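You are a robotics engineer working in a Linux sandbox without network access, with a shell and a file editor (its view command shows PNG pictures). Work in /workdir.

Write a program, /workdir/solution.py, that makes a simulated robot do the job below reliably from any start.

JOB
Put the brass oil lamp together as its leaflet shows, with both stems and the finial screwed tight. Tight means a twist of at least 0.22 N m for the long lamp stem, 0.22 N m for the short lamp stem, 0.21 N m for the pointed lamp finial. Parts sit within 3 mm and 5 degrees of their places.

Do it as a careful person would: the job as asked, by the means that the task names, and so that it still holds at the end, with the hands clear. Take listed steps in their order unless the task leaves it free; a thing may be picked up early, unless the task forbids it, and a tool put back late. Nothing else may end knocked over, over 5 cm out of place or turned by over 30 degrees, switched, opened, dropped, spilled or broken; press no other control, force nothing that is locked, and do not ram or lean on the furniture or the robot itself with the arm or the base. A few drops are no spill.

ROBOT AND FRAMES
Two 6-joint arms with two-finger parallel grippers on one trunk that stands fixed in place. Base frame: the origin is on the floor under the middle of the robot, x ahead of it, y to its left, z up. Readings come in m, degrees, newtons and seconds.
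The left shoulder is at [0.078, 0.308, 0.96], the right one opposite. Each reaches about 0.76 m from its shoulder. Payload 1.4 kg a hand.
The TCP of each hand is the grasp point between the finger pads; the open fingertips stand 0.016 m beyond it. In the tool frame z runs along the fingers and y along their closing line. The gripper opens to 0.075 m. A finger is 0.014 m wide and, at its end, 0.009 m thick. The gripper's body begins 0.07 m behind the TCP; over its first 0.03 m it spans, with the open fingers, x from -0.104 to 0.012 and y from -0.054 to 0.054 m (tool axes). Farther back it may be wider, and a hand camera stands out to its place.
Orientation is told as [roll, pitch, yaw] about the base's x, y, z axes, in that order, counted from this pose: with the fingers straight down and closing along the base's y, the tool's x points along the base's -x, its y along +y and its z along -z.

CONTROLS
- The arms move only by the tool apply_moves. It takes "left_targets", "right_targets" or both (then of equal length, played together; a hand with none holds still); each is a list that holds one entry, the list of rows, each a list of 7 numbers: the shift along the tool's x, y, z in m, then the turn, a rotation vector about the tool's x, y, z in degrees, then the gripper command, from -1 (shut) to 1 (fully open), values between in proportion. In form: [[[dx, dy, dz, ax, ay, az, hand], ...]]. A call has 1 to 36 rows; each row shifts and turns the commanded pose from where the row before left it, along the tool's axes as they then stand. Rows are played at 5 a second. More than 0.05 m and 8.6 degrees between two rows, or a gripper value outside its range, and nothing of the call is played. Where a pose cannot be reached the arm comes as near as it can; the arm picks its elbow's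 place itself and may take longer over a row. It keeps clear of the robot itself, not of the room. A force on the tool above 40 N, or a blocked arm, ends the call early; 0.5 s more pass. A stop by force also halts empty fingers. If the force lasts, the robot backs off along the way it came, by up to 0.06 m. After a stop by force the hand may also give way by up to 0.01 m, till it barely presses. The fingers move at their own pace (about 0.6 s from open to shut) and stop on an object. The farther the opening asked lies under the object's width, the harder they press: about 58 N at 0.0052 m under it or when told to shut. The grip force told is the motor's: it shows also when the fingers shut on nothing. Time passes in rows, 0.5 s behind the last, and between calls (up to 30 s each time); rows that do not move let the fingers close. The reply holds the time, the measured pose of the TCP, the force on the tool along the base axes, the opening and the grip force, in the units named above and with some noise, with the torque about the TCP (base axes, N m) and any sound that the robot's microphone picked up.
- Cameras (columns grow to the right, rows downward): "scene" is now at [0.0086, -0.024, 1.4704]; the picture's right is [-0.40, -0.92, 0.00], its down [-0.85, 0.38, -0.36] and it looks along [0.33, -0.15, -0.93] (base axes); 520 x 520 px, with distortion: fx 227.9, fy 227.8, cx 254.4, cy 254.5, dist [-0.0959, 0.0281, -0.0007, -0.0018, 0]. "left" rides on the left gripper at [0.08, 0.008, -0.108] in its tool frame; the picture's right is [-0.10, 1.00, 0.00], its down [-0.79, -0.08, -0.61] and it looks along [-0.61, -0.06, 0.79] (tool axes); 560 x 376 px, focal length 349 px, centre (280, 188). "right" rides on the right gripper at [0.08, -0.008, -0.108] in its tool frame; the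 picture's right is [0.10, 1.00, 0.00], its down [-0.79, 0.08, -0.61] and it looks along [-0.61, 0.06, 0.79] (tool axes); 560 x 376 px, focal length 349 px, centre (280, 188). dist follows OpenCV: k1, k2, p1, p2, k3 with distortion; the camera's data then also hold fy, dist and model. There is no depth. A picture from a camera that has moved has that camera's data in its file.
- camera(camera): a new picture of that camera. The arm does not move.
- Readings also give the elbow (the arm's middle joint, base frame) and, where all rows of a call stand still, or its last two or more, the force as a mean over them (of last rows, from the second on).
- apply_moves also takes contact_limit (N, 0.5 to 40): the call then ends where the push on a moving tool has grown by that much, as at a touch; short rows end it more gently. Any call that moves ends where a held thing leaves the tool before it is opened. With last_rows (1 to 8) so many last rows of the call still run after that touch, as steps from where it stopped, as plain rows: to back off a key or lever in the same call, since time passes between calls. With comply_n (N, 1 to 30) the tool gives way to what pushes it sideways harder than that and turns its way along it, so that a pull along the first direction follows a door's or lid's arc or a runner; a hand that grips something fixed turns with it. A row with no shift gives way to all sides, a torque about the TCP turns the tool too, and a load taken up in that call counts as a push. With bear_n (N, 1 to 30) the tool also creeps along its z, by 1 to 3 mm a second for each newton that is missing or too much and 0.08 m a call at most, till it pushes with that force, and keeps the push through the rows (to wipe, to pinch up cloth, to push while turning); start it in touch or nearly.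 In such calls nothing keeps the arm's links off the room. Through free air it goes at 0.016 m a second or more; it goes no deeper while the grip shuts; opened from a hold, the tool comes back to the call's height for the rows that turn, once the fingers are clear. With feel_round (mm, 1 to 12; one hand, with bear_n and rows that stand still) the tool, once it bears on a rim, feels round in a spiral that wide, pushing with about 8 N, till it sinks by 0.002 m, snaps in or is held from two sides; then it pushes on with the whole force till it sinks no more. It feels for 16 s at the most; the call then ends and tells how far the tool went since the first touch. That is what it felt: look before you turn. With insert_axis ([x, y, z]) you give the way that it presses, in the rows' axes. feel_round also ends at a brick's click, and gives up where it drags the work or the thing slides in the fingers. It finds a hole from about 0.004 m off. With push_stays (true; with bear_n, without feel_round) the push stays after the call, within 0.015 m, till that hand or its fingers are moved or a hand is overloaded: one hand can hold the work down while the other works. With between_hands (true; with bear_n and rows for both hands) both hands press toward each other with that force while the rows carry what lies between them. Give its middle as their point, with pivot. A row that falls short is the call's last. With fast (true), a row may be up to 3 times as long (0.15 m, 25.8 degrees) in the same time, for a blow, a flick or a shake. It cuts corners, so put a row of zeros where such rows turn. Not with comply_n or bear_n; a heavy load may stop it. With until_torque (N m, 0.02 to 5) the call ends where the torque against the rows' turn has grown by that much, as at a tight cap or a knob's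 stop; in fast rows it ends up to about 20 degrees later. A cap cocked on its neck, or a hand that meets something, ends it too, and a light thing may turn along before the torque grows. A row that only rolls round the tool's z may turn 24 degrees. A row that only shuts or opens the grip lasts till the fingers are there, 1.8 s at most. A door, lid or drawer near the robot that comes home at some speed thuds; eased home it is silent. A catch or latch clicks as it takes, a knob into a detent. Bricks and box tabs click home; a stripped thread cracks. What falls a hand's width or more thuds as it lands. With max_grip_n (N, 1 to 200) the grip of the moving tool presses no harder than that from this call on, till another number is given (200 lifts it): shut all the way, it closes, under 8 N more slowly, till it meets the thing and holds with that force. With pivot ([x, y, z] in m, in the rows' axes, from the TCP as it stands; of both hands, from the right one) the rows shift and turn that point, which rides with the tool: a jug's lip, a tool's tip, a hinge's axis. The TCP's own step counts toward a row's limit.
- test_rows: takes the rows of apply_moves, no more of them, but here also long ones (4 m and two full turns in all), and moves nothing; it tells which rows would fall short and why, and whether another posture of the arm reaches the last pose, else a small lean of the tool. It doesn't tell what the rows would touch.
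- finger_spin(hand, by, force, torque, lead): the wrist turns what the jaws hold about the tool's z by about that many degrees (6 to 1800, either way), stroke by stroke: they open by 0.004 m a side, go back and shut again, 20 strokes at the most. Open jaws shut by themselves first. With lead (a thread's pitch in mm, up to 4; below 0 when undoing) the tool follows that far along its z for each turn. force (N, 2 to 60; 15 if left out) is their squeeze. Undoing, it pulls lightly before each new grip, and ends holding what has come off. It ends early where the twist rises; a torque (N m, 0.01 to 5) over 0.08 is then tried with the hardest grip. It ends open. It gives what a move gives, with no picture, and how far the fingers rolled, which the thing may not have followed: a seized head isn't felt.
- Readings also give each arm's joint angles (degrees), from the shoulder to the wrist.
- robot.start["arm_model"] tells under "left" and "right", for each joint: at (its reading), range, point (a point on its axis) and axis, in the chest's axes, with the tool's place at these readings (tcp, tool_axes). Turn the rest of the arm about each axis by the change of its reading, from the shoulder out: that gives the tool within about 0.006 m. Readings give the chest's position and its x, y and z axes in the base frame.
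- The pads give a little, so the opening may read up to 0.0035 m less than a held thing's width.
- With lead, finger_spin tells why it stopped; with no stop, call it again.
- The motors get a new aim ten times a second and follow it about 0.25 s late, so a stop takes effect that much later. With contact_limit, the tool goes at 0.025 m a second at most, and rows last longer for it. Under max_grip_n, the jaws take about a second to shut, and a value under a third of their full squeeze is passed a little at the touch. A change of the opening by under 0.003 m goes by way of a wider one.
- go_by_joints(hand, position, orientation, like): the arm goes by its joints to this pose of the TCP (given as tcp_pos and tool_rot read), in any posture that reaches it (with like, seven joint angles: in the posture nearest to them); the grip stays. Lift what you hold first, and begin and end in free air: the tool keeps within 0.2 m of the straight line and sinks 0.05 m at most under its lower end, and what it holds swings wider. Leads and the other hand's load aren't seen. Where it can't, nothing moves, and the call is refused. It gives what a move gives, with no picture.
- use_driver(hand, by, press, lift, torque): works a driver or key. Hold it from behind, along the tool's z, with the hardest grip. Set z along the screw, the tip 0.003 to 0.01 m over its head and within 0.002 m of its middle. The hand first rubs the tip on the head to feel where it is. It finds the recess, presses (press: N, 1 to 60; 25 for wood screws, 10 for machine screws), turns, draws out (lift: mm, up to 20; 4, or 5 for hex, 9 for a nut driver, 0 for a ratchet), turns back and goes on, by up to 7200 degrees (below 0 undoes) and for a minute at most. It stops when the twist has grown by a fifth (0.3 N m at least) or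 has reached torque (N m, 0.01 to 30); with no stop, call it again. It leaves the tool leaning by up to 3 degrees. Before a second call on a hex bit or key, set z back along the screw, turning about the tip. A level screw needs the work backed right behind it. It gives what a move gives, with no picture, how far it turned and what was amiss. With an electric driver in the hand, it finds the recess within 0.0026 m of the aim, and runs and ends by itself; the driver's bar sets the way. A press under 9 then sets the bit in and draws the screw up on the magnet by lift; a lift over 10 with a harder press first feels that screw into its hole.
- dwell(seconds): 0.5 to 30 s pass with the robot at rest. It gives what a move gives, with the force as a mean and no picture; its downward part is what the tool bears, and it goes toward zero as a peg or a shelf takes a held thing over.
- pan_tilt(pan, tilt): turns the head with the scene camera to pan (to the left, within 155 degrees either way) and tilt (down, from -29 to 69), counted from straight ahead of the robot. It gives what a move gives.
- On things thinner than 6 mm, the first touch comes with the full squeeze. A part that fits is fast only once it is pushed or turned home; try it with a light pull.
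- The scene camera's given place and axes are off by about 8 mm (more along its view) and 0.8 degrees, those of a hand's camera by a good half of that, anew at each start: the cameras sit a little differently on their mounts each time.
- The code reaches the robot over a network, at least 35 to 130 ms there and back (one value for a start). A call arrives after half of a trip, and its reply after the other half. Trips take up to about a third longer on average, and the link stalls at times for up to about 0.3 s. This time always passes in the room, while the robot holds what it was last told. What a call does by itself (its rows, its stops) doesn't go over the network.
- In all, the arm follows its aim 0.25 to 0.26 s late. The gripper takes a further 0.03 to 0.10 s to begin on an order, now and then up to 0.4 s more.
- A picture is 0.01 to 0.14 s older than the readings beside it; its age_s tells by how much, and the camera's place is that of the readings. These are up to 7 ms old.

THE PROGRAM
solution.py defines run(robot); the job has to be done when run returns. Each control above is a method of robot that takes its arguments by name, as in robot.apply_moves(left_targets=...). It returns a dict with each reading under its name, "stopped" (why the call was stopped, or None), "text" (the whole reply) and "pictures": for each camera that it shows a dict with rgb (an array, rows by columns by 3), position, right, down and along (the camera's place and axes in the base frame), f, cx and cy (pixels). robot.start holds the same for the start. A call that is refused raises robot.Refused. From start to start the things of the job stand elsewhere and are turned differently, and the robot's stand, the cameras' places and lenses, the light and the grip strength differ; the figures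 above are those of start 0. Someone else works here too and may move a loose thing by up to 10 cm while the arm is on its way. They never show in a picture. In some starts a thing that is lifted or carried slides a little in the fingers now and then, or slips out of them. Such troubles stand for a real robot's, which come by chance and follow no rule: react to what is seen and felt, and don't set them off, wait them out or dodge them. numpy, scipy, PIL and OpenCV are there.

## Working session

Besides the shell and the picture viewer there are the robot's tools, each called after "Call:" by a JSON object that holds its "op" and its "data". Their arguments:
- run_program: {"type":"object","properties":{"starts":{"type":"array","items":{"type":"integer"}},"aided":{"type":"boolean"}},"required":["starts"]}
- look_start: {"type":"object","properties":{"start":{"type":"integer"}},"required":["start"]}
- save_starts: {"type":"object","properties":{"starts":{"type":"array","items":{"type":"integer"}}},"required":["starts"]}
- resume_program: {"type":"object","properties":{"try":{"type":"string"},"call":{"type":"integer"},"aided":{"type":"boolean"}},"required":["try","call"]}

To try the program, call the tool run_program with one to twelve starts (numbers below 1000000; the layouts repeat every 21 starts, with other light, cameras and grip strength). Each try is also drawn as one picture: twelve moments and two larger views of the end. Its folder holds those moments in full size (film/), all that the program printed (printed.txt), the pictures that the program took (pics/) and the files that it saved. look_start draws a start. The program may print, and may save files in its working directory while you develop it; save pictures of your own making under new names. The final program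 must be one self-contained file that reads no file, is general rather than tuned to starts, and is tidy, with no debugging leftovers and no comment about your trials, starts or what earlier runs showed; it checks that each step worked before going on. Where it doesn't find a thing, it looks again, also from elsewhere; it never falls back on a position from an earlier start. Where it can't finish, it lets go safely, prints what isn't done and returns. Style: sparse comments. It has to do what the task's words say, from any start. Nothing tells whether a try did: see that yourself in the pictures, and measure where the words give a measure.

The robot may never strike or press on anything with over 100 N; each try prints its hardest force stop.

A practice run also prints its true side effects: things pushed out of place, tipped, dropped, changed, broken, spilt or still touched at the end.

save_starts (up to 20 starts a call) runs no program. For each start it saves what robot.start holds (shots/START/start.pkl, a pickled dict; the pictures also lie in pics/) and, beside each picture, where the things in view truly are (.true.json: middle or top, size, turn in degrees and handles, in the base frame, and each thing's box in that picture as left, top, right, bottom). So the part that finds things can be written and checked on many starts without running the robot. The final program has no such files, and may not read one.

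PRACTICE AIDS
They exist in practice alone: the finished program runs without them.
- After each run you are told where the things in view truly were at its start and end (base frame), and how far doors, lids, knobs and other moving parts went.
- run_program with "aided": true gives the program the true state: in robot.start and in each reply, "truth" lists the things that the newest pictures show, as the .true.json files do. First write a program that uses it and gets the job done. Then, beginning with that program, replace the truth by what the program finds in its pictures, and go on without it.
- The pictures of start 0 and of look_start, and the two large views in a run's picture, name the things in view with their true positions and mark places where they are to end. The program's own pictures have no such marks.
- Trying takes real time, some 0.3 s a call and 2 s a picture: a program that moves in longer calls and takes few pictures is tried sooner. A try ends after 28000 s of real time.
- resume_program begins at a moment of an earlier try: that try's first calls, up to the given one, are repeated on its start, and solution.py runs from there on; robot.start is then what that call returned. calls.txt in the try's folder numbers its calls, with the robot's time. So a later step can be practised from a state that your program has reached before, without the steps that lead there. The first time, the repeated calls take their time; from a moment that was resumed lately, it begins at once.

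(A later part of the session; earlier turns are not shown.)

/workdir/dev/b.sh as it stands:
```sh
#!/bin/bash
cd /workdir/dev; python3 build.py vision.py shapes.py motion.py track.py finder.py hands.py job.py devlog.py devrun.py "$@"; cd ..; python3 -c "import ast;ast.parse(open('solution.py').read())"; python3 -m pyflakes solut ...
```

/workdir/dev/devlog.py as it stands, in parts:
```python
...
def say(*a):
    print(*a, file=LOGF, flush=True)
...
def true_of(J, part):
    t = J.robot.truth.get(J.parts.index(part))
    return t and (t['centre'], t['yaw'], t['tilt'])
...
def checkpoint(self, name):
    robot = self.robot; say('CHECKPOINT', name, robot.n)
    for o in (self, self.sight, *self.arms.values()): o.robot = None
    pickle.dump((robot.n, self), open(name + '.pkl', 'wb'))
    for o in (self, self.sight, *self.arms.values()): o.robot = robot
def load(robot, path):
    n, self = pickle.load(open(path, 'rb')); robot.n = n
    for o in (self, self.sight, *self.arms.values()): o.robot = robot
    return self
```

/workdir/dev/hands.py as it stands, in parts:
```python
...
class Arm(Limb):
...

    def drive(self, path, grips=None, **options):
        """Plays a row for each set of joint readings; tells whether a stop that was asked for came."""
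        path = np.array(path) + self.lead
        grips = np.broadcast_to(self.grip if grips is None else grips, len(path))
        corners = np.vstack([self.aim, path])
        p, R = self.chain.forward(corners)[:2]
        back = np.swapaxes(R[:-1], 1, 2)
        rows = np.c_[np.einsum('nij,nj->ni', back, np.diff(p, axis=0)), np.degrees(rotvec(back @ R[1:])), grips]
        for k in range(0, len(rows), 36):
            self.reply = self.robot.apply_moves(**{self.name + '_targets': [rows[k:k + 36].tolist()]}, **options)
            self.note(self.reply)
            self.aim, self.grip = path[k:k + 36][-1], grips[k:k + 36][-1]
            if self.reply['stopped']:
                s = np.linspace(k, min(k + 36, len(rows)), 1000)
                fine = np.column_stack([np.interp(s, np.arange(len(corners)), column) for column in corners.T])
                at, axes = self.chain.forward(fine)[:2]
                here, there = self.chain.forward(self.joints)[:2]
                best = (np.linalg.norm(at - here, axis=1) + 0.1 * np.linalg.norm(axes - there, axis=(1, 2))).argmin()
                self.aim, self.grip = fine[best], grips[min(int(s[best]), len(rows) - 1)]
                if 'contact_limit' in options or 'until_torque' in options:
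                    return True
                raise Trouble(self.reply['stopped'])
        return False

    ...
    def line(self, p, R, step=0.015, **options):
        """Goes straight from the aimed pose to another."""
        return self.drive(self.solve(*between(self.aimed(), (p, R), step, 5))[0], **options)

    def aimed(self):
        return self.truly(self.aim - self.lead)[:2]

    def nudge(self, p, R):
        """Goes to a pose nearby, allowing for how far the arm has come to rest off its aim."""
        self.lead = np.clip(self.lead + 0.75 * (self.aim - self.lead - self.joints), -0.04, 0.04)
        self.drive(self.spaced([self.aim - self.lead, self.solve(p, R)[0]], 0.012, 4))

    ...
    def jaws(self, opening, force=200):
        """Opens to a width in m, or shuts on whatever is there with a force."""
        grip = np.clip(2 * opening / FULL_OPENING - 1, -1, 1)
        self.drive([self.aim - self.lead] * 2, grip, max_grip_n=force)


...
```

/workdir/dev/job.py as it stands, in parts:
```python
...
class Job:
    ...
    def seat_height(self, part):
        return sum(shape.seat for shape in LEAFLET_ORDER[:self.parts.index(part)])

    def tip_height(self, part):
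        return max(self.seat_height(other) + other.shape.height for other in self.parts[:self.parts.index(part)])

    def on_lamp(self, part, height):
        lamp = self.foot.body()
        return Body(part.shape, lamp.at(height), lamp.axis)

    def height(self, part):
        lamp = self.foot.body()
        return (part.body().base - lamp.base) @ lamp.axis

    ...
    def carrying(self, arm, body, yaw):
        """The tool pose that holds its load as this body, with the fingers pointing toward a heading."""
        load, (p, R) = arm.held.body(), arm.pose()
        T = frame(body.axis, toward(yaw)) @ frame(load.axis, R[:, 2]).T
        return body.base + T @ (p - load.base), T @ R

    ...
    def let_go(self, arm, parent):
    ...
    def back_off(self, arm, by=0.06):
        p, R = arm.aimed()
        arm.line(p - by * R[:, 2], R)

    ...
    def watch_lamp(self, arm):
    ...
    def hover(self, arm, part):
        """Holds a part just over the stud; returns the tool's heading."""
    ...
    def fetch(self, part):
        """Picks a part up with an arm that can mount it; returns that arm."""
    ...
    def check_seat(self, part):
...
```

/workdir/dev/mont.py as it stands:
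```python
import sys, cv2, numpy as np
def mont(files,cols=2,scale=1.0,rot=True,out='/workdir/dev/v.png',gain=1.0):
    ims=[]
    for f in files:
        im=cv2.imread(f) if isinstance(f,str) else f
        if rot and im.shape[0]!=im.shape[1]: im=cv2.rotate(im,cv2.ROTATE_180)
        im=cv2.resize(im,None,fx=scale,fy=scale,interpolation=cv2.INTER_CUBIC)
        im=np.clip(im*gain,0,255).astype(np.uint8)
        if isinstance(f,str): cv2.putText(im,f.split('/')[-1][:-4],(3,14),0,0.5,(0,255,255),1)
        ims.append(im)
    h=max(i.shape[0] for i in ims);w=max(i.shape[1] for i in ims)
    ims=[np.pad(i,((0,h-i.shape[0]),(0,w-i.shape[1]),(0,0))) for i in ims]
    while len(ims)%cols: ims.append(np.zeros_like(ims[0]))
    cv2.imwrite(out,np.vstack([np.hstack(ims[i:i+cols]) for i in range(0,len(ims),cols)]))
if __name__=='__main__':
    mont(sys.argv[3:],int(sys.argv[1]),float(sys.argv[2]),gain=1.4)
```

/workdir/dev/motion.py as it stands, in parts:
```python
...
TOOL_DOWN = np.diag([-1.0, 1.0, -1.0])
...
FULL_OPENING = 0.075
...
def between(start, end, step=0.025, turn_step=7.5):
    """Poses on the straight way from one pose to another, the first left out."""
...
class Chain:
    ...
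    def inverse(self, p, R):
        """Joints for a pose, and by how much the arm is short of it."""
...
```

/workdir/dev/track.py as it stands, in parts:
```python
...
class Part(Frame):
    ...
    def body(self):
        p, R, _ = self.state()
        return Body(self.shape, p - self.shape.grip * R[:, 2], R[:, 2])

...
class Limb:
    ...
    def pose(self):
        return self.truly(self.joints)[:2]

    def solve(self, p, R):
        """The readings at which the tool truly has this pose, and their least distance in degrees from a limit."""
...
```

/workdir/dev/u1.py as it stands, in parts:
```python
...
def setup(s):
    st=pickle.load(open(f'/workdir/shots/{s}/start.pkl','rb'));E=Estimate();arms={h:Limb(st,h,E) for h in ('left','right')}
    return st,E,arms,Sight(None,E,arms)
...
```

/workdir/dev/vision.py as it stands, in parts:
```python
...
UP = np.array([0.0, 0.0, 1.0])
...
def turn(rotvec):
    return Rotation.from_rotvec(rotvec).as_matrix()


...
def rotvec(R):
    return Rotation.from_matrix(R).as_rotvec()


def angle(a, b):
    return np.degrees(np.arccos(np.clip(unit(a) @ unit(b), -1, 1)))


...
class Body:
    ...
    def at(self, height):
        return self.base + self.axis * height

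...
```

```bash
cd /workdir/runs/013_start0; cut -c1-190 log.txt | head -75
```

```text
[5] look right [-5.6  4.1  5.3] [-0.2 -0.5 -1.7] lamp 0.86/205 drip 0.80/105 long 0.94/71 bead 0.79/54 shor 0.94/97 fini 0.96/30 
[7] look right [ 2.2  1.7 -1.5] [ 0.3 -0.  -0.2] lamp 0.77/156 drip 0.71/111 bead 0.87/44 shor 0.93/38 oil  0.76/92 fini 0.94/94 
[9] look right [ 1.2 -0.5  1.8] [ 0.1 -0.2 -0.2] lamp 0.93/49 drip 0.82/195 bead 0.71/86 oil  0.86/41 fini 0.85/88 
[11] look right [-0.7  1.2 -1.7] [-0.   0.2  0.2] lamp 0.91/168 drip 0.94/103 long 0.95/59 bead 0.86/84 shor 0.91/25 
[13] look right [-0.   0.4 -0.2] [0.  0.  0.1] lamp 0.67/200 drip 0.65/183 bead 0.83/38 oil  0.83/94 fini 0.92/101 
[15] look right [ 0.8 -0.2  0.8] [-0.  -0.1 -0.1] lamp 0.91/77 drip 0.74/185 oil  0.76/87 fini 0.89/77 
      lamp foot mid [424.7 -93.5 778.3] tilt [0. 0.] True true ([0.428, -0.098, 0.773], -47.0, 0)
      drip dish mid [ 662.2 -111.1  749.2] tilt [-0. -0.] True true ([0.667, -0.116, 0.744], -44.0, 0)
      long stem mid [344.4  35.7 795.2] tilt [-0.  0.] True true ([0.349, 0.032, 0.79], 133.0, 0)
      bead mid [562.2  29.4 750.2] tilt [-0.  0.] True true ([0.567, 0.025, 0.745], 0.0, 0)
      short stem mid [296.1 -35.  782.2] tilt [0. 0.] True true ([0.3, -0.039, 0.777], -137.0, 0)
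      oil dish mid [ 574.4 -285.5  750.2] tilt [-0.  0.] True true ([0.574, -0.291, 0.745], -67.0, 0)
      finial mid [ 464.5 -245.1  767.1] tilt [0. 0.] True true ([0.468, -0.249, 0.762], 125.0, 0)
CHECKPOINT drip 15
[16] look scene [ 0.2  0.4 -0.1] [-0.   0.  -0.1] lamp 0.79/44 drip 0.92/33 long 0.77/36 bead 0.92/18 shor 0.90/27 fini 0.86/18 
pick drip dish right 0 40
[19] look right [0.5 0.3 0.6] [ 0.  -0.2  0. ] drip 0.81/294 
[21] look right [0.4 0.1 1.2] [-0.  -0.1  0. ] drip 0.81/393 
[23] look right [ 0.5 -0.   0.8] [-0.  -0.1 -0. ] drip 0.80/448 
[25] shut t=50 tcp [ 658.9 -113.5  756.7] aim- [1.2 0.4 1.5] [ 0.2 -0.4 -0.2] F [-3.2 -1.3  1.1] M [0.04, -0.02, -0.02] op 31.5 g 34.6
      in hand [-4.2  0.   1.6] lean 39.5 side -0.1 op 31.5
[27] look right [0. 0. 0.] [-0.  0.  0.] drip 0.76/446 
      in hand [-4.8  0.   1.5] lean 39.5 side -0.0 op 31.5
[29] look right [0.6 0.2 0.4] [ 0.1 -0.1 -0. ] lamp 0.84/128 drip 0.82/431 
      in hand [-4.9  0.   1.5] lean 39.6 side 0.0 op 31.5
[30] look scene [-0.1 -0.1  0.1] [ 0.  -0.   0.1] lamp 0.90/27 drip 0.88/22 long 0.79/32 bead 0.94/18 shor 0.90/27 fini 0.86/10 
[32] look right [0.7 0.1 0.4] [ 0.  -0.1 -0. ] lamp 0.87/129 drip 0.84/435 
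      in hand [-4.9  0.   1.6] lean 39.6 side 0.0 op 31.5
   off [-0.5 -1. ] h 12.7
   off [-0.6 -0.7] h 8.0
[35] look right [0.3 0.1 0.2] [ 0.  -0.1 -0. ] lamp 0.86/126 drip 0.83/424 
      in hand [-4.9  0.   1.6] lean 39.6 side 0.0 op 31.5
   off [-1.3  0.6] h 4.7
   off [-0.9 -0.2] h 2.9
   off [0.7 0.3] h 3.9
      lamp foot mid [424.4 -93.2 778.3] tilt [0. 0.] True true ([0.428, -0.098, 0.773], -47.0, 0)
      drip dish mid [425.1 -93.  839.1] tilt [-0.1 -0.1] True true ([0.429, -0.096, 0.834], -32.0, 0)
  [38] apply_moves stopped: stopped in row 6 (right hand): the force on the tool changed by as much as was asked; the commanded pose now lies on the row's line, as far along as t
[38] down t=64 tcp [419.4 -96.5 840.3] aim- [ 1.   0.9 -5.5] [ 0.2 -0.3  0. ] F [-0.4  0.3 -0.9] M [0.01, 0.04, -0.01] op 31.5 g 34.8
[39] look right [0.5 0.4 0.3] [ 0.1 -0.1  0. ] lamp 0.84/109 drip 0.80/416 
      in hand [-4.9  0.   1.5] lean 39.6 side 0.1 op 31.5
   off [-0.9  0.1] h -1.8
      lamp foot mid [424.5 -93.6 778.2] tilt [0. 0.] True true ([0.428, -0.098, 0.773], -47.0, 0)
      drip dish mid [423.6 -93.5 833.3] tilt [0.2 0.1] True true ([0.428, -0.097, 0.829], -32.0, 0)
[41] look right [ 0.1 -0.1 -0. ] [-0. -0. -0.] lamp 0.82/94 drip 0.82/414 long 0.44/8 
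      in hand [-4.8  0.   1.6] lean 39.7 side 0.0 op 31.5
   off [-8.1 -4.2] h 5.9
   off [-7.3 -3.7] h 6.1
[44] look right [0.3 0.4 0.2] [ 0.1 -0.1  0. ] lamp 0.81/85 drip 0.80/412 
      in hand [-4.9  0.   1.6] lean 39.6 side -0.0 op 31.5
   off [-8.4 -4.3] h 1.2
   off [-7.9 -4.1] h 0.0
   off [-7.8 -4.4] h -0.3
   off [-7.8 -4.3] h -0.2
   off [-7.9 -4.4] h -0.4
      lamp foot mid [425.7 -94.4 778.1] tilt [0. 0.] True true ([0.428, -0.098, 0.773], -47.0, 0)
      drip dish mid [418.3 -98.5 834.8] tilt [2.1 1.1] True true ([0.422, -0.101, 0.83], -32.0, 2)
  [49] apply_moves stopped: stopped in row 3 (right hand): the force on the tool changed by as much as was asked; the commanded pose now lies on the row's line, as far along as t
[49] down t=76 tcp [ 414.  -100.4  842.2] aim- [7.6 3.7 2.8] [ 1.  -2.  -0.1] F [-1.9 -0.8  1.2] M [-0.04, 0.03, 0.0] op 31.5 g 34.9
[50] look right [0.6 0.3 0.3] [ 0.1 -0.2 -0. ] lamp 0.82/86 drip 0.79/409 
      in hand [-4.9  0.   1.6] lean 39.6 side 0.0 op 31.5
   off [-7.  -3.8] h -0.3
      lamp foot mid [424.9 -94.8 778.1] tilt [0. 0.] True true ([0.428, -0.098, 0.773], -47.0, 0)
      drip dish mid [418.3 -98.3 834.8] tilt [1.9 1. ] True true ([0.422, -0.101, 0.83], -32.0, 2)
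[52] look right [-0.3  0.2 -0.2] [0.  0.1 0. ] lamp 0.91/63 drip 0.78/404 long 0.82/27 
      in hand [-4.9  0.   1.6] lean 39.6 side 0.0 op 31.5
   off [-13.7  -7.7] h 0.8
   off [-13.7  -6.8] h 1.1
[55] look right [0.3 0.2 0.1] [ 0.1 -0.  -0. ] lamp 0.92/61 drip 0.78/407 long 0.85/23 
      in hand [-4.9  0.   1.6] lean 39.6 side 0.0 op 31.5
   off [-13.4  -7.3] h 0.7
   off [-13.4  -7.6] h -0.7
   off [-12.9  -7.8] h -1.3
   off [-13.   -7.2] h -1.5
   off [-12.7  -8.1] h -2.3
```

```bash
cd /workdir/runs/013_start0; python3 -c "
import pickle,numpy as np
c=pickle.load(open('calls.pkl','rb'))
print(c[37][2]['text'][:1300]); print(c[37][2].keys())
"; grep -n "TROUBLE" -B4 log.txt | cut -c1-200 | sed -n 1,50p
```

```text
time_s: 64.5
left_tcp_pos: [0.1809, 0.4922, 0.984]
left_tool_rot: [0.3, -10.8, 49.7]
left_force: [0.3, -0.2, -1.0]
left_moment: [-0.03, 0.01, -0.02]
left_opening: 0.0748
left_grasp_force: 0.0
left_joint angles: [-57.2, -10.2, 0.0, 112.0, 67.4, 88.9, -7.4]
left_elbow: [0.0451, 0.2748, 1.2179]
right_tcp_pos: [0.424, -0.0975, 0.8389]
right_tool_rot: [-0.4, -40.0, 31.5]
right_force: [-0.4, 0.3, -0.9]
right_moment: [0.01, 0.04, -0.01]
right_opening: 0.0315
right_grasp_force: 34.8
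right_joint angles: [28.8, 17.8, 0.0, 125.4, -3.2, 88.7, -2.1]
right_elbow: [0.1469, -0.2508, 1.2122]
right joints allow a turn about the tool's z of: [120.0, -120.0]
chest position: [0.0002, 0.0001, 0.9599]
chest axes: [[1.0, 0.0, -0.0001], [0.0, 1.0, 0.0], [0.0001, 0.0, 1.0]]
head pan, tilt: [-23.7, 68.8]
stopped in row 6 (right hand): the force on the tool changed by as much as was asked; the commanded pose now lies on the row's line, as far along as the tool got
dict_keys(['stopped', 'text', 'time_s', 'left_tcp_pos', 'left_tool_rot', 'left_force', 'left_moment', 'left_opening', 'left_grasp_force', 'left_joint angles', 'left_elbow', 'right_tcp_pos', 'right_tool_rot', 'right_force', 'right_moment', 'right_opening', 'right_grasp_force', 'right_joint angles', 'right_elbow', "right joints allow a turn about the tool's z of", 'chest position', 'chest axes', 'head pan, tilt', 'stopped in row 6 (right hand)'])
135-      in hand [-3.2  0.1 -1.1] lean 24.7 side 0.4 op 30.8
136-      miss drip dish [18.7 52. ] False
137-      miss drip dish [19. 52.] False
138-[86] look scene [ 0.   0.5 -0.1] [-0.1  0.   0. ] long 0.80/35 bead 0.95/18 shor 0.91/27 fini 0.83/14 ['FRESH bead']
139:TROUBLE the lamp is out of sight
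--
168-[119] look right [-0.2  0.6 -0. ] [0.1 0.  0.3] drip 0.76/368 long 0.93/134 shor 0.93/30 fini 0.81/21 ['FRESH lamp foot']
169-      in hand [-13.7   0.2   6.5] lean 26.2 side -0.0 op 30.0
170-      miss drip dish [22.4 57. ] False
171-[120] look scene [-0.1  0.1 -0. ] [-0. -0.  0.] long 0.81/34 bead 0.92/18 shor 0.91/27 fini 0.82/6 
172:TROUBLE the lamp is out of sight
--
183-pick drip dish right 0 40
184-      miss drip dish [ 61.6 246. ] False
185-      miss drip dish [ 46.2 259. ] True
186-[134] look right [-0.   0.1 -0.4] [-0.1  0.1  0. ] lamp 0.54/218 bead 0.85/68 oil  0.66/56 fini 0.72/17 ['FRESH drip dish']
187:TROUBLE the drip dish has been moved
--
189-pick drip dish right 0 40
190-      miss drip dish [ 66.2 244. ] False
191-      miss drip dish [ 38.5 268. ] True
192-[140] look right [-0.1  0.5 -0.6] [-0.1  0.   0.1] lamp 0.55/216 bead 0.90/68 oil  0.68/51 fini 0.79/14 ['FRESH drip dish']
193:TROUBLE the drip dish has been moved
--
195-pick drip dish right 0 40
196-      miss drip dish [ 63.8 247. ] False
197-      miss drip dish [ 50.3 256. ] True
198-[146] look right [-0.   0.3 -0.2] [-0.   0.   0.1] lamp 0.57/217 bead 0.89/68 oil  0.72/49 fini 0.74/12 ['FRESH drip dish']
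199:TROUBLE the drip dish has been moved
--
201-pick drip dish right 0 40
202-      miss drip dish [ 65.5 246. ] False
203-      miss drip dish [ 51.2 257. ] True
204-[152] look right [ 0.1  0.1 -0.3] [-0.1  0.   0. ] lamp 0.57/214 bead 0.91/68 oil  0.73/49 fini 0.77/12 ['FRESH drip dish']
205:TROUBLE the drip dish has been moved
```

```bash
cd /workdir/dev; sed -i 's/self.aim - self.lead - self.joints), -0.04, 0.04)/self.aim - self.lead - self.joints), -0.12, 0.12)/' hands.py
cat > e1.py <<'E'
def main(robot):
    J = load(robot, '/workdir/runs/013_start0/drip.pkl'); part = J.parts[1]
    arm = J.fetch(part); yaw = J.hover(arm, part); tip = J.tip_height(part)
    def over(h, d=0): p, R = J.carrying(arm, J.on_lamp(part, h), yaw); return p + d, R
    def off(tag): say('  ', tag, (part.body().base - J.foot.body().at(tip))[:2] * 1000, 'h %.1f' % ((J.height(part) - tip) * 1000), 'lead', np.round(np.degrees(arm.lead), 1), 'F', arm.reading['force'], 't', arm.reply['time_s'], true_of(J, part), true_of(J, J.foot))
    for mode, d in [('line', [0, 0]), ('line', [1.5, 0]), ('line', [0, -1.5]), ('bear', [1.5, 0]), ('bear', [0, 2]), ('feel', [0, 0]), ('feel', [2.5, 0]), ('feel', [0, 3]), ('feel', [-3, 0])]:
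        d = np.r_[d, 0] / 1000; say('TRY', mode, d * 1000)
        for k, above in enumerate((0.012, 0.008, 0.005, 0.004, 0.004)):
            arm.nudge(*over(tip + above, d))
            if k == 1: J.watch_lamp(arm)
        off('over')
        down = (-UP @ arm.pose()[1]).tolist()
        try:
            if mode == 'line': arm.line(*over(tip - 0.0105, d), 0.002, contact_limit=16)
            else:
                if mode == 'bear': arm.line(*over(tip - 0.001, d), 0.002)
                arm.drive([arm.aim - arm.lead] * 5, bear_n=12, insert_axis=down, **({'feel_round': 4} if mode == 'feel' else {}))
        except Exception as e: say('exc', repr(e)[:300])
        tx = arm.reply['text']; say(tx[tx.index('head pan'):][28:500]); off('down'); J.watch_lamp(arm); off('seen')
        if mode != 'line': arm.aim = arm.joints + arm.lead
        p, R = arm.aimed(); arm.line(p + (tip + 0.02 - J.height(part)) * UP, R, 0.005); off('up')
E
./b.sh e1.py
```

```text
(no output)
```

Call:
{"op": "resume_program", "data": {"try": "runs/013_start0", "call": 15, "aided": true}}

```text
start 0: the program ran to its end; ended at 129 s after 71 calls; force stops 1, the hardest at 40 N; side effects: bl drip is still touched; picture: runs/014_start0/film.png
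truly, at the start (base frame, m): lamp foot middle [0.428, -0.098, 0.773], turned -47.0 degrees; round drip dish middle [0.667, -0.116, 0.744], turned -44.0 degrees; ribbed lamp bead middle [0.567, 0.025, 0.745], turned 0.0 degrees; spouted oil dish middle [0.574, -0.291, 0.745], turned -67.0 degrees; long lamp stem middle [0.349, 0.032, 0.79], turned 133.0 degrees; short lamp stem middle [0.3, -0.039, 0.777], turned -137.0 degrees; pointed lamp finial middle [0.468, -0.249, 0.762], turned 125.0 degrees; red sweet box tuck flap middle [0.271, 0.49, 0.731], turned to -0.0 degrees (shut 90.0, open 0.0); red sweet box lid middle [0.21, 0.429, 0.731], turned to -0.0 degrees (shut 90.0, open 0.0); red sweet box right lid wing middle [0.285, 0.354, 0.731], turned to 0.0 degrees (shut 90.0, open 0.0); red sweet box back wall middle [0.146, 0.365, 0.731], turned to -0.0 degrees (shut 90.0, open 0.0); red sweet box right back ear middle [0.227, 0.282, 0.731], turned to 0.0 degrees (shut 90.0, open 0.0); red sweet box right outer wall middle [0.17, 0.211, 0.731], turned to -0.0 degrees (shut 90.0, open 0.0); red sweet box right wall top middle [0.196, 0.186, 0.731], turned to 0.0 degrees (shut 90.0, open 0.0); red sweet box right inner wall middle [0.221, 0.161, 0.731], turned to 0.0 degrees (shut 90.0, open 0.0); red sweet box left inner wall middle [-0.058, 0.44, 0.731], turned to 0.0 degrees (shut 90.0, open 0.0)
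truly, at the end (base frame, m): lamp foot middle [0.427, -0.098, 0.773], turned -47.0 degrees; round drip dish middle [0.428, -0.098, 0.79], turned -43.0 degrees; ribbed lamp bead middle [0.567, 0.025, 0.745], turned 0.0 degrees; spouted oil dish middle [0.574, -0.291, 0.745], turned -67.0 degrees; long lamp stem middle [0.349, 0.032, 0.79], turned 133.0 degrees; short lamp stem middle [0.3, -0.039, 0.777], turned -137.0 degrees; red sweet box lid middle [0.21, 0.429, 0.731], turned to -0.0 degrees (shut 90.0, open 0.0); red sweet box tuck flap middle [0.271, 0.49, 0.731], turned to -0.0 degrees (shut 90.0, open 0.0); red sweet box back wall middle [0.146, 0.365, 0.731], turned to -0.0 degrees (shut 90.0, open 0.0); red sweet box right lid wing middle [0.285, 0.354, 0.731], turned to 0.0 degrees (shut 90.0, open 0.0); red sweet box right inner wall middle [0.221, 0.161, 0.731], turned to 0.0 degrees (shut 90.0, open 0.0); leaflet middle [0.682, 0.131, 0.863], turned -46.0 degrees; red sweet box right back ear middle [0.227, 0.282, 0.731], turned to 0.0 degrees (shut 90.0, open 0.0); red sweet box left inner wall middle [-0.058, 0.44, 0.731], turned to 0.0 degrees (shut 90.0, open 0.0); red sweet box right wall top middle [0.196, 0.186, 0.731], turned to 0.0 degrees (shut 90.0, open 0.0); fennel candy box middle [-0.078, 0.622, 0.739], turned -40.0 degrees
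truly, parts that move: red sweet box tuck flap turns from 90 (shut) to 0 (open) degrees: -0 at the start, -0 to -0 on the way, -0 at the end; red sweet box lid turns from 90 (shut) to 0 (open) degrees: -0 at the start, -0 to -0 on the way, -0 at the end; red sweet box right lid wing turns from 90 (shut) to 0 (open) degrees: 0 at the start, 0 to 0 on the way, 0 at the end; red sweet box back wall turns from 90 (shut) to 0 (open) degrees: -0 at the start, -0 to -0 on the way, -0 at the end; red sweet box right back ear turns from 90 (shut) to 0 (open) degrees: 0 at the start, 0 to 0 on the way, 0 at the end; red sweet box right outer wall turns from 90 (shut) to 0 (open) degrees: -0 at the start, -0 to -0 on the way, -0 at the end; red sweet box right wall top turns from 90 (shut) to 0 (open) degrees: 0 at the start, 0 to 0 on the way, 0 at the end; red sweet box right inner wall turns from 90 (shut) to 0 (open) degrees: 0 at the start, 0 to 0 on the way, 0 at the end
EXC Trouble('the drip dish has slipped')
```

```bash
cd /workdir/runs/; cd $(ls -d */ | tail -1); grep -v "look\|in hand" log.txt | cut -c1-260
```

```text
pick drip dish right 0 40
[23] shut t=48 tcp [ 658.9 -113.4  757.6] aim- [1.3 0.4 0.8] [-0.  -0.3 -0.2] F [-1.6 -1.2  1.2] M [-0.03, -0.04, -0.03] op 31.3 g 34.7
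TRY line [0. 0. 0.]
   over [ 0.1 -0.3] h 3.7 lead [ 0.1  0.1 -0.1 -2.  -0.3  0.1] F [-1.6 -1.1 -1.3] t 60.6 ([0.429, -0.098, 0.834], -32.0, 0) ([0.428, -0.098, 0.773], -47.0, 0)
  [35] apply_moves stopped: stopped in row 8 (right hand): the force on the tool changed by as much as was asked; the commanded pose now lies on the row's line, as far along as t
]
stopped in row 8 (right hand): the force on the tool changed by as much as was asked; the commanded pose now lies on the row's line, as far along as the tool got
   down [-1.1 -0.3] h -3.0 lead [ 0.1  0.1 -0.1 -2.  -0.3  0.1] F [-0.9  1.   0. ] t 62.7 ([0.429, -0.098, 0.828], -34.0, 3) ([0.428, -0.098, 0.773], -47.0, 0)
   seen [-1.  -0.8] h -2.4 lead [ 0.1  0.1 -0.1 -2.  -0.3  0.1] F [-0.9  1.   0. ] t 62.7 ([0.429, -0.098, 0.828], -34.0, 3) ([0.428, -0.098, 0.773], -47.0, 0)
   up [-6.1 -3.6] h 13.6 lead [ 0.1  0.1 -0.1 -2.  -0.3  0.1] F [ 1.  -0.4 -5.2] t 64.7 ([0.423, -0.101, 0.843], -34.0, 4) ([0.428, -0.098, 0.773], -47.0, 0)
TRY line [1.5 0.  0. ]
   over [ 0.7 -0.5] h 2.2 lead [ 0.2  1.   0.2 -5.4 -0.2 -0.1] F [ 2.   1.9 -3. ] t 71.5 ([0.428, -0.098, 0.833], -33.0, 0) ([0.428, -0.098, 0.773], -47.0, 0)
  [44] apply_moves stopped: stopped in row 8 (right hand): the force on the tool changed by as much as was asked; the commanded pose now lies on the row's line, as far along as t
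]
stopped in row 8 (right hand): the force on the tool changed by as much as was asked; the commanded pose now lies on the row's line, as far along as the tool got
   down [0.8 0. ] h -4.2 lead [ 0.2  1.   0.2 -5.4 -0.2 -0.1] F [-2.3 -1.  -3.3] t 73.6 ([0.429, -0.097, 0.827], -40.0, 6) ([0.428, -0.098, 0.773], -47.0, 0)
      miss drip dish [137.9 510. ] False
      miss bead [ 0. 48.] False
   seen [0.3 0.3] h -4.1 lead [ 0.2  1.   0.2 -5.4 -0.2 -0.1] F [-2.3 -1.  -3.3] t 73.6 ([0.429, -0.097, 0.827], -40.0, 6) ([0.428, -0.098, 0.773], -47.0, 0)
   up [-4.6 -3.1] h 14.4 lead [ 0.2  1.   0.2 -5.4 -0.2 -0.1] F [ 0.2 -0.9 -7.8] t 76.3 ([0.424, -0.1, 0.844], -40.0, 8) ([0.428, -0.098, 0.773], -47.0, 0)
TRY line [ 0.  -1.5  0. ]
   over [-6.3 -4.8] h -1.0 lead [ 0.1  3.   0.4 -6.9 -0.3 -0. ] F [-5.2 -1.1 -0.5] t 83.3 ([0.421, -0.103, 0.83], -40.0, 1) ([0.428, -0.098, 0.773], -47.0, 0)
  [54] apply_moves stopped: stopped in row 3 (right hand): the force on the tool changed by as much as was asked; the commanded pose now lies on the row's line, as far along as t
]
stopped in row 3 (right hand): the force on the tool changed by as much as was asked; the commanded pose now lies on the row's line, as far along as the tool got
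   down [-4.6 -4. ] h -1.0 lead [ 0.1  3.   0.4 -6.9 -0.3 -0. ] F [ 1.1  0.5 -2. ] t 84.4 ([0.423, -0.102, 0.83], -41.0, 1) ([0.428, -0.098, 0.773], -47.0, 0)
   seen [-4.1 -3.3] h -0.8 lead [ 0.1  3.   0.4 -6.9 -0.3 -0. ] F [ 1.1  0.5 -2. ] t 84.4 ([0.423, -0.102, 0.83], -41.0, 1) ([0.428, -0.098, 0.773], -47.0, 0)
   up [-9.  -6.7] h 12.0 lead [ 0.1  3.   0.4 -6.9 -0.3 -0. ] F [ 1.3  0.2 -6.1] t 86.5 ([0.418, -0.105, 0.842], -41.0, 4) ([0.428, -0.098, 0.773], -47.0, 0)
TRY bear [1.5 0.  0. ]
   over [-6.4 -4.3] h -1.4 lead [ 0.3  3.7  0.4 -6.9 -0.9 -0. ] F [-4.7 -3.1  6.7] t 93.1 ([0.421, -0.104, 0.83], -41.0, 1) ([0.429, -0.098, 0.773], -47.0, 0)
]
   down [-3.6 -2.5] h -2.5 lead [ 0.3  3.7  0.4 -6.9 -0.9 -0. ] F [-7.1 -4.5 10.4] t 95.9 ([0.424, -0.102, 0.83], -41.0, 0) ([0.429, -0.098, 0.773], -47.0, 0)
   seen [-1.8 -2.5] h -1.4 lead [ 0.3  3.7  0.4 -6.9 -0.9 -0. ] F [-7.1 -4.5 10.4] t 95.9 ([0.424, -0.102, 0.83], -41.0, 0) ([0.429, -0.098, 0.773], -47.0, 0)
   up [-9.3 -7.7] h 7.3 lead [ 0.3  3.7  0.4 -6.9 -0.9 -0. ] F [ 0.8 -0.3 -6. ] t 97.9 ([0.416, -0.106, 0.836], -41.0, 4) ([0.429, -0.098, 0.773], -47.0, 0)
TRY bear [0. 2. 0.]
   over [-8.1 -2.6] h -1.6 lead [ 0.4  3.5  0.7 -6.9 -0.8 -0.1] F [-5.6 -3.3  4.5] t 104.6 ([0.419, -0.101, 0.83], -41.0, 2) ([0.429, -0.098, 0.773], -47.0, 0)
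]
   down [-4.2 -0.9] h -2.7 lead [ 0.4  3.5  0.7 -6.9 -0.8 -0.1] F [-6.2 -2.5 10.3] t 107.4 ([0.423, -0.099, 0.83], -41.0, 0) ([0.429, -0.098, 0.773], -47.0, 0)
   seen [-2.8  0.8] h -1.5 lead [ 0.4  3.5  0.7 -6.9 -0.8 -0.1] F [-6.2 -2.5 10.3] t 107.4 ([0.423, -0.099, 0.83], -41.0, 0) ([0.429, -0.098, 0.773], -47.0, 0)
   up [-8.8 -2.7] h 6.9 lead [ 0.4  3.5  0.7 -6.9 -0.8 -0.1] F [ 1.2 -0.8 -6.4] t 109.4 ([0.416, -0.102, 0.836], -41.0, 3) ([0.429, -0.098, 0.773], -47.0, 0)
TRY feel [0. 0. 0.]
   over [-5.  -2.5] h -0.4 lead [ 0.6  2.6  0.6 -6.9 -1.  -0.1] F [-2.4 -1.3 -2.3] t 115.8 ([0.421, -0.102, 0.83], -41.0, 1) ([0.429, -0.098, 0.773], -47.0, 0)
  [83] apply_moves stopped: stopped in row 5 (right hand): the force on the tool passed its limit at 40 N (the readings are from after the stop); the commanded pose is now the me
exc Trouble('stopped in row 5 (right hand): the force on the tool passed its limit at 40 N (the readings are from after the stop); the commanded pose is now the measured one')
]
stops so far: 1, the hardest at 40 N
stopped in row 5 (right hand): the force on the tool passed its limit at 40 N (the readings are from after the stop); the commanded pose is now the measured one
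   down [4.  3.4] h -44.5 lead [ 0.6  2.6  0.6 -6.9 -1.  -0.1] F [-6.5 -3.3  7.3] t 126.2 ([0.428, -0.098, 0.79], -43.0, 0) ([0.427, -0.098, 0.773], -47.0, 0)
      miss drip dish [137.2 499. ] False
      miss lamp foot [ 98.1 390. ] False
      miss lamp foot [ 78.6 257. ] True
      miss drip dish [135. 556.] False
      miss lamp foot [107.4 281. ] True
      miss lamp foot [ 99.3 277. ] True
Traceback (most recent call last):
  File "solution.py", line 1542, in run
    try: main(robot)
         ~~~~^^^^^^^
  File "solution.py", line 1565, in main
    tx = arm.reply['text']; say(tx[tx.index('head pan'):][28:500]); off('down'); J.watch_lamp(arm); off('seen')
                                                                                 ~~~~~~~~~~~~^^^^^
  File "solution.py", line 1308, in watch_lamp
    seen = self.check_load(arm)
  File "solution.py", line 1256, in check_load
    raise Trouble(f'the {part.shape.name} has slipped')
sol.Trouble: the drip dish has slipped
```

```bash
cd /workdir/dev; cat > cmd.py <<'E'
import sys,pickle
from u1 import *
run=sys.argv[1];a,b=int(sys.argv[2]),int(sys.argv[3])
calls=pickle.load(open(f'../runs/{run}/calls.pkl','rb'))
st,E,arms,S=setup(0);arm=arms['right'];ch=arm.chain
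def pose(r): return np.array(r['right_tcp_pos']),Rotation.from_euler('xyz',r['right_tool_rot'],degrees=True).as_matrix()@TOOL_DOWN
n0=int(sys.argv[4]) if len(sys.argv)>4 else 0
last=None
np.set_printoptions(precision=1)
for i,(k,kw,r,tr) in enumerate(calls):
    n=i+1+n0
    if k!='apply_moves' or 'right_targets' not in kw: continue
    p,R=pose(r)
    if last is not None and a<=n<=b:
        q,Q=last
        for row in kw['right_targets'][0]: q=q+Q@row[:3];Q=Q@turn(np.radians(row[3:6]))
        j0=ch.inverse(*last)[0]
        print(n,'t',r['time_s'],len(kw['right_targets'][0]),'cmd',(q-last[0])*1000,'%.1f'%(angle(Q[:,2],-UP)-angle(last[1][:,2],-UP)),np.degrees(ch.inverse(q,Q)[0]-j0)[1:4],'| got',(p-last[0])*1000,'%.1f'%(angle(R[:,2],-UP)-angle(last[1][:,2],-UP)),np.degrees(ch.inverse(p,R)[0]-j0)[1:4],'lean %.1f'%angle(R[:,2],-UP),'F',r['right_force'],'STOP' if r['stopped'] else '',tr.get(1,{}).get('tilt'))
    last=p,R
E
python3 cmd.py 014_start0 22 56 15; grep "in hand" ../runs/014_start0/log.txt | head -12
```

```text
23 t 48.1 2 cmd [0. 0. 0.] 0.0 [0. 0. 0.] | got [-1.2 -0.3 -1.6] -0.5 [ 0.3 -0.4  0.6] lean 40.5 F [-1.6, -1.2, 1.2]  0
24 t 49.3 3 cmd [ 0.4  0.1 36.8] 0.1 [-3.7 -1.3  4.8] | got [-6.3 -1.7 25.4] -2.0 [-2.7 -1.6  6.3] lean 38.5 F [0.4, -0.1, -5.7]  2
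26 t 53.3 11 cmd [-234.7   22.1   79.2] 0.5 [-52.7  71.9 -19.7] | got [-237.8   19.6   74.9] 0.2 [-52.8  73.  -20.5] lean 38.7 F [2.3, 1.2, -4.2]  2
29 t 55.3 3 cmd [ 5.   1.8 -3.7] 1.5 [ 0.9  0.7 -3.1] | got [5.6 1.1 0. ] 1.8 [ 0.3  0.7 -2.7] lean 40.5 F [-0.6, 0.8, -0.2]  0
30 t 56.5 3 cmd [ 0.8  1.2 -5.2] 0.2 [ 0.9  0.4 -1.5] | got [ 1.4  1.  -6.3] 0.2 [ 1.1  0.4 -1.7] lean 40.7 F [1.9, 0.1, -1.6]  0
32 t 58.2 3 cmd [-0.5 -0.2 -2.6] 0.1 [ 0.2  0.4 -0.8] | got [-0.7 -0.4 -2.1] 0.0 [ 0.1  0.4 -0.5] lean 40.7 F [-1.0, -0.5, -1.1]  0
33 t 59.4 3 cmd [ 0.2  0.4 -1.4] 0.1 [ 0.2  0.1 -0.4] | got [ 0.   0.8 -1.5] 0.0 [ 0.3  0.  -0.3] lean 40.7 F [-2.2, -1.1, -1.0]  0
34 t 60.6 3 cmd [ 0.2 -0.1  0. ] 0.1 [-0.   0.  -0.1] | got [ 0.4 -0.5 -0.3] 0.0 [ 0.1 -0.  -0.1] lean 40.7 F [-1.6, -1.1, -1.3]  0
35 t 62.7 8 cmd [ -0.7  -0.2 -14.6] -0.0 [ 2.1  1.4 -3.4] | got [-1.2  0.  -6.7] -0.1 [ 0.8  0.7 -1.5] lean 40.6 F [-0.9, 1.0, 0.0] STOP 3
37 t 64.7 5 cmd [ 1.   0.4 22.6] 0.0 [-3.  -2.4  5.3] | got [-4.6 -2.5 16.1] -1.4 [-2.7 -1.7  5.9] lean 39.2 F [1.0, -0.4, -5.2]  4
38 t 66.1 4 cmd [ 4.1  1.8 -1.6] 3.9 [-0.4  3.5 -7. ] | got [ 3.8  1.6 -1.5] 2.9 [-0.2  2.4 -5.1] lean 42.1 F [3.8, 2.2, -4.4]  2
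39 t 67.3 3 cmd [ 1.1  0.6 -4. ] 1.1 [ 0.5  1.2 -2.8] | got [ 1.1  1.1 -2.1] 1.5 [ 0.1  1.5 -3.1] lean 43.6 F [0.9, -0.5, -1.7]  0
41 t 69.0 3 cmd [-0.2 -0.1 -4.2] 0.2 [ 0.5  0.6 -1.4] | got [-0.2 -1.2 -3.9] 0.2 [ 0.4  0.8 -1.4] lean 43.8 F [-2.0, -1.2, 0.9]  0
42 t 70.3 3 cmd [ 0.4  1.  -1.6] -0.0 [ 0.4 -0.1 -0.3] | got [ 1.2  0.5 -2.4] -0.0 [ 0.6 -0.1 -0.5] lean 43.8 F [3.5, 2.8, -2.9]  0
43 t 71.5 3 cmd [-0.4  0.7  0.6] -0.0 [-0.1 -0.1  0.2] | got [-1.4  0.4 -1.1] -0.0 [-0.   0.3 -0.3] lean 43.8 F [2.0, 1.9, -3.0]  0
44 t 73.6 8 cmd [ -1.4  -0.6 -14.5] -0.0 [ 2.1  1.5 -3.6] | got [ 0.   0.5 -6.4] 0.1 [ 1.   0.6 -1.7] lean 43.9 F [-2.3, -1.0, -3.3] STOP 6
47 t 76.3 5 cmd [ 2.2  1.  24.1] 0.0 [-3.2 -2.7  5.9] | got [-3.8 -2.8 18.8] -1.9 [-3.1 -2.6  7.6] lean 42.0 F [0.2, -0.9, -7.8]  8
48 t 77.9 5 cmd [-3.5 -3.3 -1. ] 6.6 [ -2.5   8.4 -12.5] | got [-4.5 -3.5 -3.6] 5.8 [ -2.1   8.  -11.6] lean 47.8 F [2.9, 2.4, -4.5]  2
49 t 79.1 3 cmd [-3.1 -1.8 -9.2] -0.8 [ 1.1  0.8 -1.1] | got [-2.3 -2.1 -7.3] -0.2 [ 0.8  1.1 -1.7] lean 47.6 F [-1.0, 0.4, 0.8]  2
51 t 80.8 3 cmd [ 0.9 -0.8 -4.7] -0.2 [ 1.   0.1 -0.9] | got [ 1.2  0.6 -4.3] -0.1 [ 1.  -0.1 -0.9] lean 47.5 F [-3.9, -1.2, -1.1]  2
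52 t 82.0 3 cmd [ 0.3 -0.4 -1.8] -0.1 [ 0.4  0.  -0.3] | got [ 0.1  0.4 -0.2] 0.0 [ 0.1 -0.1 -0. ] lean 47.5 F [-3.6, -2.8, 2.0]  2
53 t 83.3 3 cmd [-0.2 -1.  -1.8] -0.3 [ 0.3  0.  -0. ] | got [ 2.   0.1 -0.4] 0.5 [ 0.3  0.1 -0.9] lean 48.0 F [-5.2, -1.1, -0.5]  1
54 t 84.4 8 cmd [ -2.1  -0.9 -14.4] -0.0 [ 2.4  1.5 -3.9] | got [1.6 0.7 0. ] 0.4 [ 0.3 -0.  -0.6] lean 48.4 F [1.1, 0.5, -2.0] STOP 1
56 t 86.5 5 cmd [ 2.9  1.3 20.6] 0.0 [-3.  -2.5  5.5] | got [-4.2 -2.7 12.9] -2.3 [-2.8 -2.3  7.3] lean 46.1 F [1.3, 0.2, -6.1]  4
      in hand [-4.1 -0.   2.7] lean 39.7 side 0.1 op 31.3
      in hand [-4.2  0.1  2.5] lean 40.0 side 0.1 op 31.3
      in hand [-4.2  0.   2.5] lean 40.0 side 0.2 op 31.3
      in hand [-4.2  0.   2.6] lean 40.1 side 0.2 op 31.3
      in hand [-4.4  0.   2.6] lean 42.9 side -0.1 op 31.0
      in hand [-4.4  0.   2.6] lean 42.9 side -0.1 op 31.0
      in hand [-4.4  0.   2.6] lean 42.9 side -0.1 op 30.4
      in hand [-5.1  0.1  3.4] lean 48.8 side 0.5 op 30.4
      in hand [-5.1  0.1  3.4] lean 48.8 side 0.5 op 30.4
      in hand [-5.1  0.1  3.5] lean 48.9 side 0.5 op 30.4
      in hand [-5.1  0.1  3.4] lean 48.8 side 0.5 op 30.4
      in hand [-5.1  0.1  3.4] lean 48.6 side 0.6 op 30.4
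```

```bash
cd /workdir/dev; python3 - <<'E'
t=open('hands.py').read()
a=t.index("                s = np.linspace(k, min(k + 36");b=t.index("                if 'contact_limit' in options")
t=t[:a]+"                self.aim = self.joints\n"+t[b:]
t=t.replace('''    def drive(self, path, grips=None, **options):''','''    def drive(self, path, **options):''')
t=t.replace('''        grips = np.broadcast_to(self.grip if grips is None else grips, len(path))
''','')
t=t.replace('''np.degrees(rotvec(back @ R[1:])), grips]''','''np.degrees(rotvec(back @ R[1:])),
                     np.full(len(path), self.grip)]''')
t=t.replace("            self.aim, self.grip = path[k:k + 36][-1], grips[k:k + 36][-1]\n","            self.aim = path[k:k + 36][-1]\n")
t=t.replace('''        grip = np.clip(2 * opening / FULL_OPENING - 1, -1, 1)
        self.drive([self.aim - self.lead] * 2, grip, max_grip_n=force)''','''        self.grip = np.clip(2 * opening / FULL_OPENING - 1, -1, 1)
        self.drive([self.aim - self.lead] * 2, max_grip_n=force)''')
t=t.replace('''        """Goes straight from the aimed pose to another."""
        return self.drive(self.solve(*between(self.aimed(), (p, R), step, 5))[0], **options)''','''        return self.drive(self.solve(*between(self.pose(), (p, R), step, 4))[0], **options)''')
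open('hands.py','w').write(t)
E
cat > e1.py <<'E'
def main(robot):
    J = load(robot, '/workdir/runs/013_start0/drip.pkl'); part = J.parts[1]
    for part in J.parts[1:3]:
      arm = J.fetch(part); yaw = J.hover(arm, part); tip = J.tip_height(part)
      def over(h, d=0, by=0): p, R = J.carrying(arm, J.on_lamp(part, h), yaw + by); return p + d, R
      def off(tag): say('  ', tag, (part.body().base - J.foot.body().at(tip))[:2] * 1000, 'h %.1f' % ((J.height(part) - tip) * 1000), 'F', arm.reading['force'], true_of(J, part))
      trials = [('line', [0, 0]), ('twist', [0, 0]), ('twist', [1.5, 0]), ('twist', [0, -1.5]), ('twist', [-1.5, 0]), ('twist', [0, 2.5]), ('twist', [-2.5, 0]), ('twist', [2.5, 0]), ('twist', [0, 0])]
      for n, (mode, d) in enumerate(trials):
        d = np.r_[d, 0] / 1000; say('TRY', mode, d * 1000)
        for k, above in enumerate((0.012, 0.008, 0.005, 0.004)):
            arm.nudge(*over(tip + above, d))
            if k == 0: J.watch_lamp(arm)
        off('over')
        arm.line(*over(tip - 0.005, d), 0.002); off('touch')
        if mode == 'twist':
            s = np.linspace(0, 1, 21)[1:]
            poses = [over(tip - 0.005 - 0.003 * x, d, -8 * np.sin(2 * np.pi * x)) for x in s]
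            arm.drive(arm.solve(*(np.array(c) for c in zip(*poses)))[0])
        else: arm.line(*over(tip - 0.008, d), 0.002)
        off('down'); J.watch_lamp(arm); off('seen')
        if n < len(trials) - 1: p, R = arm.pose(); arm.line(p + (tip + 0.015 - J.height(part)) * UP, R, 0.005); off('up')
      if part.shape.tight: break
      arm.line(*over(J.seat_height(part) - 0.001), 0.003, contact_limit=12); off('seat'); J.let_go(arm, J.foot); J.back_off(arm); J.check_seat(part); checkpoint(J, 'long')
E
./b.sh e1.py
```

```text
(no output)
```

Call:
{"op": "resume_program", "data": {"try": "runs/013_start0", "call": 15, "aided": true}}

```text
start 0: the program ran to its end; ended at 107 s after 54 calls; force stops 0; side effects: bl drip is still touched; picture: runs/015_start0/film.png
truly, at the start (base frame, m): lamp foot middle [0.428, -0.098, 0.773], turned -47.0 degrees; round drip dish middle [0.667, -0.116, 0.744], turned -44.0 degrees; ribbed lamp bead middle [0.567, 0.025, 0.745], turned 0.0 degrees; spouted oil dish middle [0.574, -0.291, 0.745], turned -67.0 degrees; long lamp stem middle [0.349, 0.032, 0.79], turned 133.0 degrees; short lamp stem middle [0.3, -0.039, 0.777], turned -137.0 degrees; pointed lamp finial middle [0.468, -0.249, 0.762], turned 125.0 degrees; red sweet box tuck flap middle [0.271, 0.49, 0.731], turned to -0.0 degrees (shut 90.0, open 0.0); red sweet box lid middle [0.21, 0.429, 0.731], turned to -0.0 degrees (shut 90.0, open 0.0); red sweet box right lid wing middle [0.285, 0.354, 0.731], turned to 0.0 degrees (shut 90.0, open 0.0); red sweet box back wall middle [0.146, 0.365, 0.731], turned to -0.0 degrees (shut 90.0, open 0.0); red sweet box right back ear middle [0.227, 0.282, 0.731], turned to 0.0 degrees (shut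 90.0, open 0.0); red sweet box right outer wall middle [0.17, 0.211, 0.731], turned to -0.0 degrees (shut 90.0, open 0.0); red sweet box right wall top middle [0.196, 0.186, 0.731], turned to 0.0 degrees (shut 90.0, open 0.0); red sweet box right inner wall middle [0.221, 0.161, 0.731], turned to 0.0 degrees (shut 90.0, open 0.0); red sweet box left inner wall middle [-0.058, 0.44, 0.731], turned to 0.0 degrees (shut 90.0, open 0.0)
truly, at the end (base frame, m): lamp foot middle [0.429, -0.098, 0.773], turned -47.0 degrees; round drip dish middle [0.433, -0.097, 0.83], turned -41.0 degrees; ribbed lamp bead middle [0.567, 0.025, 0.745], turned 0.0 degrees; spouted oil dish middle [0.574, -0.291, 0.745], turned -67.0 degrees; long lamp stem middle [0.349, 0.032, 0.79], turned 133.0 degrees; short lamp stem middle [0.3, -0.039, 0.777], turned -137.0 degrees; red sweet box lid middle [0.21, 0.429, 0.731], turned to -0.0 degrees (shut 90.0, open 0.0); red sweet box tuck flap middle [0.271, 0.49, 0.731], turned to -0.0 degrees (shut 90.0, open 0.0); red sweet box back wall middle [0.146, 0.365, 0.731], turned to -0.0 degrees (shut 90.0, open 0.0); red sweet box right lid wing middle [0.285, 0.354, 0.731], turned to 0.0 degrees (shut 90.0, open 0.0); leaflet middle [0.682, 0.131, 0.863], turned -46.0 degrees; red sweet box right back ear middle [0.227, 0.282, 0.731], turned to 0.0 degrees (shut 90.0, open 0.0); red sweet box right inner wall middle [0.221, 0.161, 0.731], turned to 0.0 degrees (shut 90.0, open 0.0); red sweet box left inner wall middle [-0.058, 0.44, 0.731], turned to 0.0 degrees (shut 90.0, open 0.0); fennel candy box middle [-0.078, 0.622, 0.739], turned -40.0 degrees; leaflet middle [0.024, 0.809, 0.863], turned -45.0 degrees
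truly, parts that move: red sweet box tuck flap turns from 90 (shut) to 0 (open) degrees: -0 at the start, -0 to -0 on the way, -0 at the end; red sweet box lid turns from 90 (shut) to 0 (open) degrees: -0 at the start, -0 to -0 on the way, -0 at the end; red sweet box right lid wing turns from 90 (shut) to 0 (open) degrees: 0 at the start, 0 to 0 on the way, 0 at the end; red sweet box back wall turns from 90 (shut) to 0 (open) degrees: -0 at the start, -0 to -0 on the way, -0 at the end; red sweet box right back ear turns from 90 (shut) to 0 (open) degrees: 0 at the start, 0 to 0 on the way, 0 at the end; red sweet box right outer wall turns from 90 (shut) to 0 (open) degrees: -0 at the start, -0 to -0 on the way, -0 at the end; red sweet box right wall top turns from 90 (shut) to 0 (open) degrees: 0 at the start, 0 to 0 on the way, 0 at the end; red sweet box right inner wall turns from 90 (shut) to 0 (open) degrees: 0 at the start, 0 to 0 on the way, 0 at the end
EXC Trouble('the drip dish has slipped')
```

```bash
cd /workdir/runs/; cd $(ls -d */ | tail -1); grep -v "look\|in hand\|  up \| down " log.txt | cut -c1-120
```

```text
pick drip dish right 0 40
[23] shut t=48 tcp [ 660.2 -112.1  759.3] aim- [ 0.  -0.9 -1. ] [-0.2  0.  -0.1] F [-8.1 -3.2  1.8] M [0.04, -0.18, -0.0
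TRY line [0. 0. 0.]
   over [-0.4  0.4] h 3.1 F [-0.7 -0.8  0.3] ([0.429, -0.097, 0.834], -32.0, 0)
   touch [ 0.  -0.1] h -2.4 F [-5.5 -2.5 10.2] ([0.429, -0.097, 0.829], -32.0, 0)
      miss drip dish [ 32.3 429. ] False
      miss bead [ 0. 50.] False
   seen [-0.5 -0.3] h -7.7 F [-0.7  0.3  0.2] ([0.43, -0.097, 0.823], -38.0, 9)
TRY twist [0. 0. 0.]
   over [1.2 0.1] h 4.2 F [ 2.3  1.9 -1.5] ([0.43, -0.098, 0.835], -38.0, 0)
   touch [2.9 0.7] h -1.5 F [-2.5 -0.4  4.3] ([0.431, -0.098, 0.83], -39.0, 0)
   seen [7.4 2.7] h -0.7 F [-3.4 -2.1  5. ] ([0.435, -0.096, 0.83], -42.0, 1)
TRY twist [1.5 0.  0. ]
   over [ 0.9 -0.2] h 4.3 F [ 1.2  0.  -2.6] ([0.428, -0.098, 0.835], -42.0, 0)
   touch [ 1.1 -0.4] h -4.5 F [ 0.7  0.7 -0.1] ([0.428, -0.098, 0.827], -42.0, 1)
   seen [1.5 0.6] h -7.1 F [-2.1 -2.6 -2.2] ([0.429, -0.098, 0.823], -41.0, 1)
TRY twist [ 0.  -1.5  0. ]
   over [ 0.4 -1.8] h 4.2 F [-0.2  0.4  0.2] ([0.428, -0.101, 0.835], -42.0, 0)
   touch [ 1.5 -0.5] h -1.7 F [-6.  -4.   8.7] ([0.429, -0.1, 0.83], -42.0, 1)
Traceback (most recent call last):
  File "solution.py", line 1536, in run
    try: main(robot)
         ~~~~^^^^^^^
  File "solution.py", line 1560, in main
    off('down'); J.watch_lamp(arm); off('seen')
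                 ~~~~~~~~~~~~^^^^^
  File "solution.py", line 1302, in watch_lamp
    seen = self.check_load(arm)
  File "solution.py", line 1250, in check_load
    raise Trouble(f'the {part.shape.name} has slipped')
sol.Trouble: the drip dish has slipped
```

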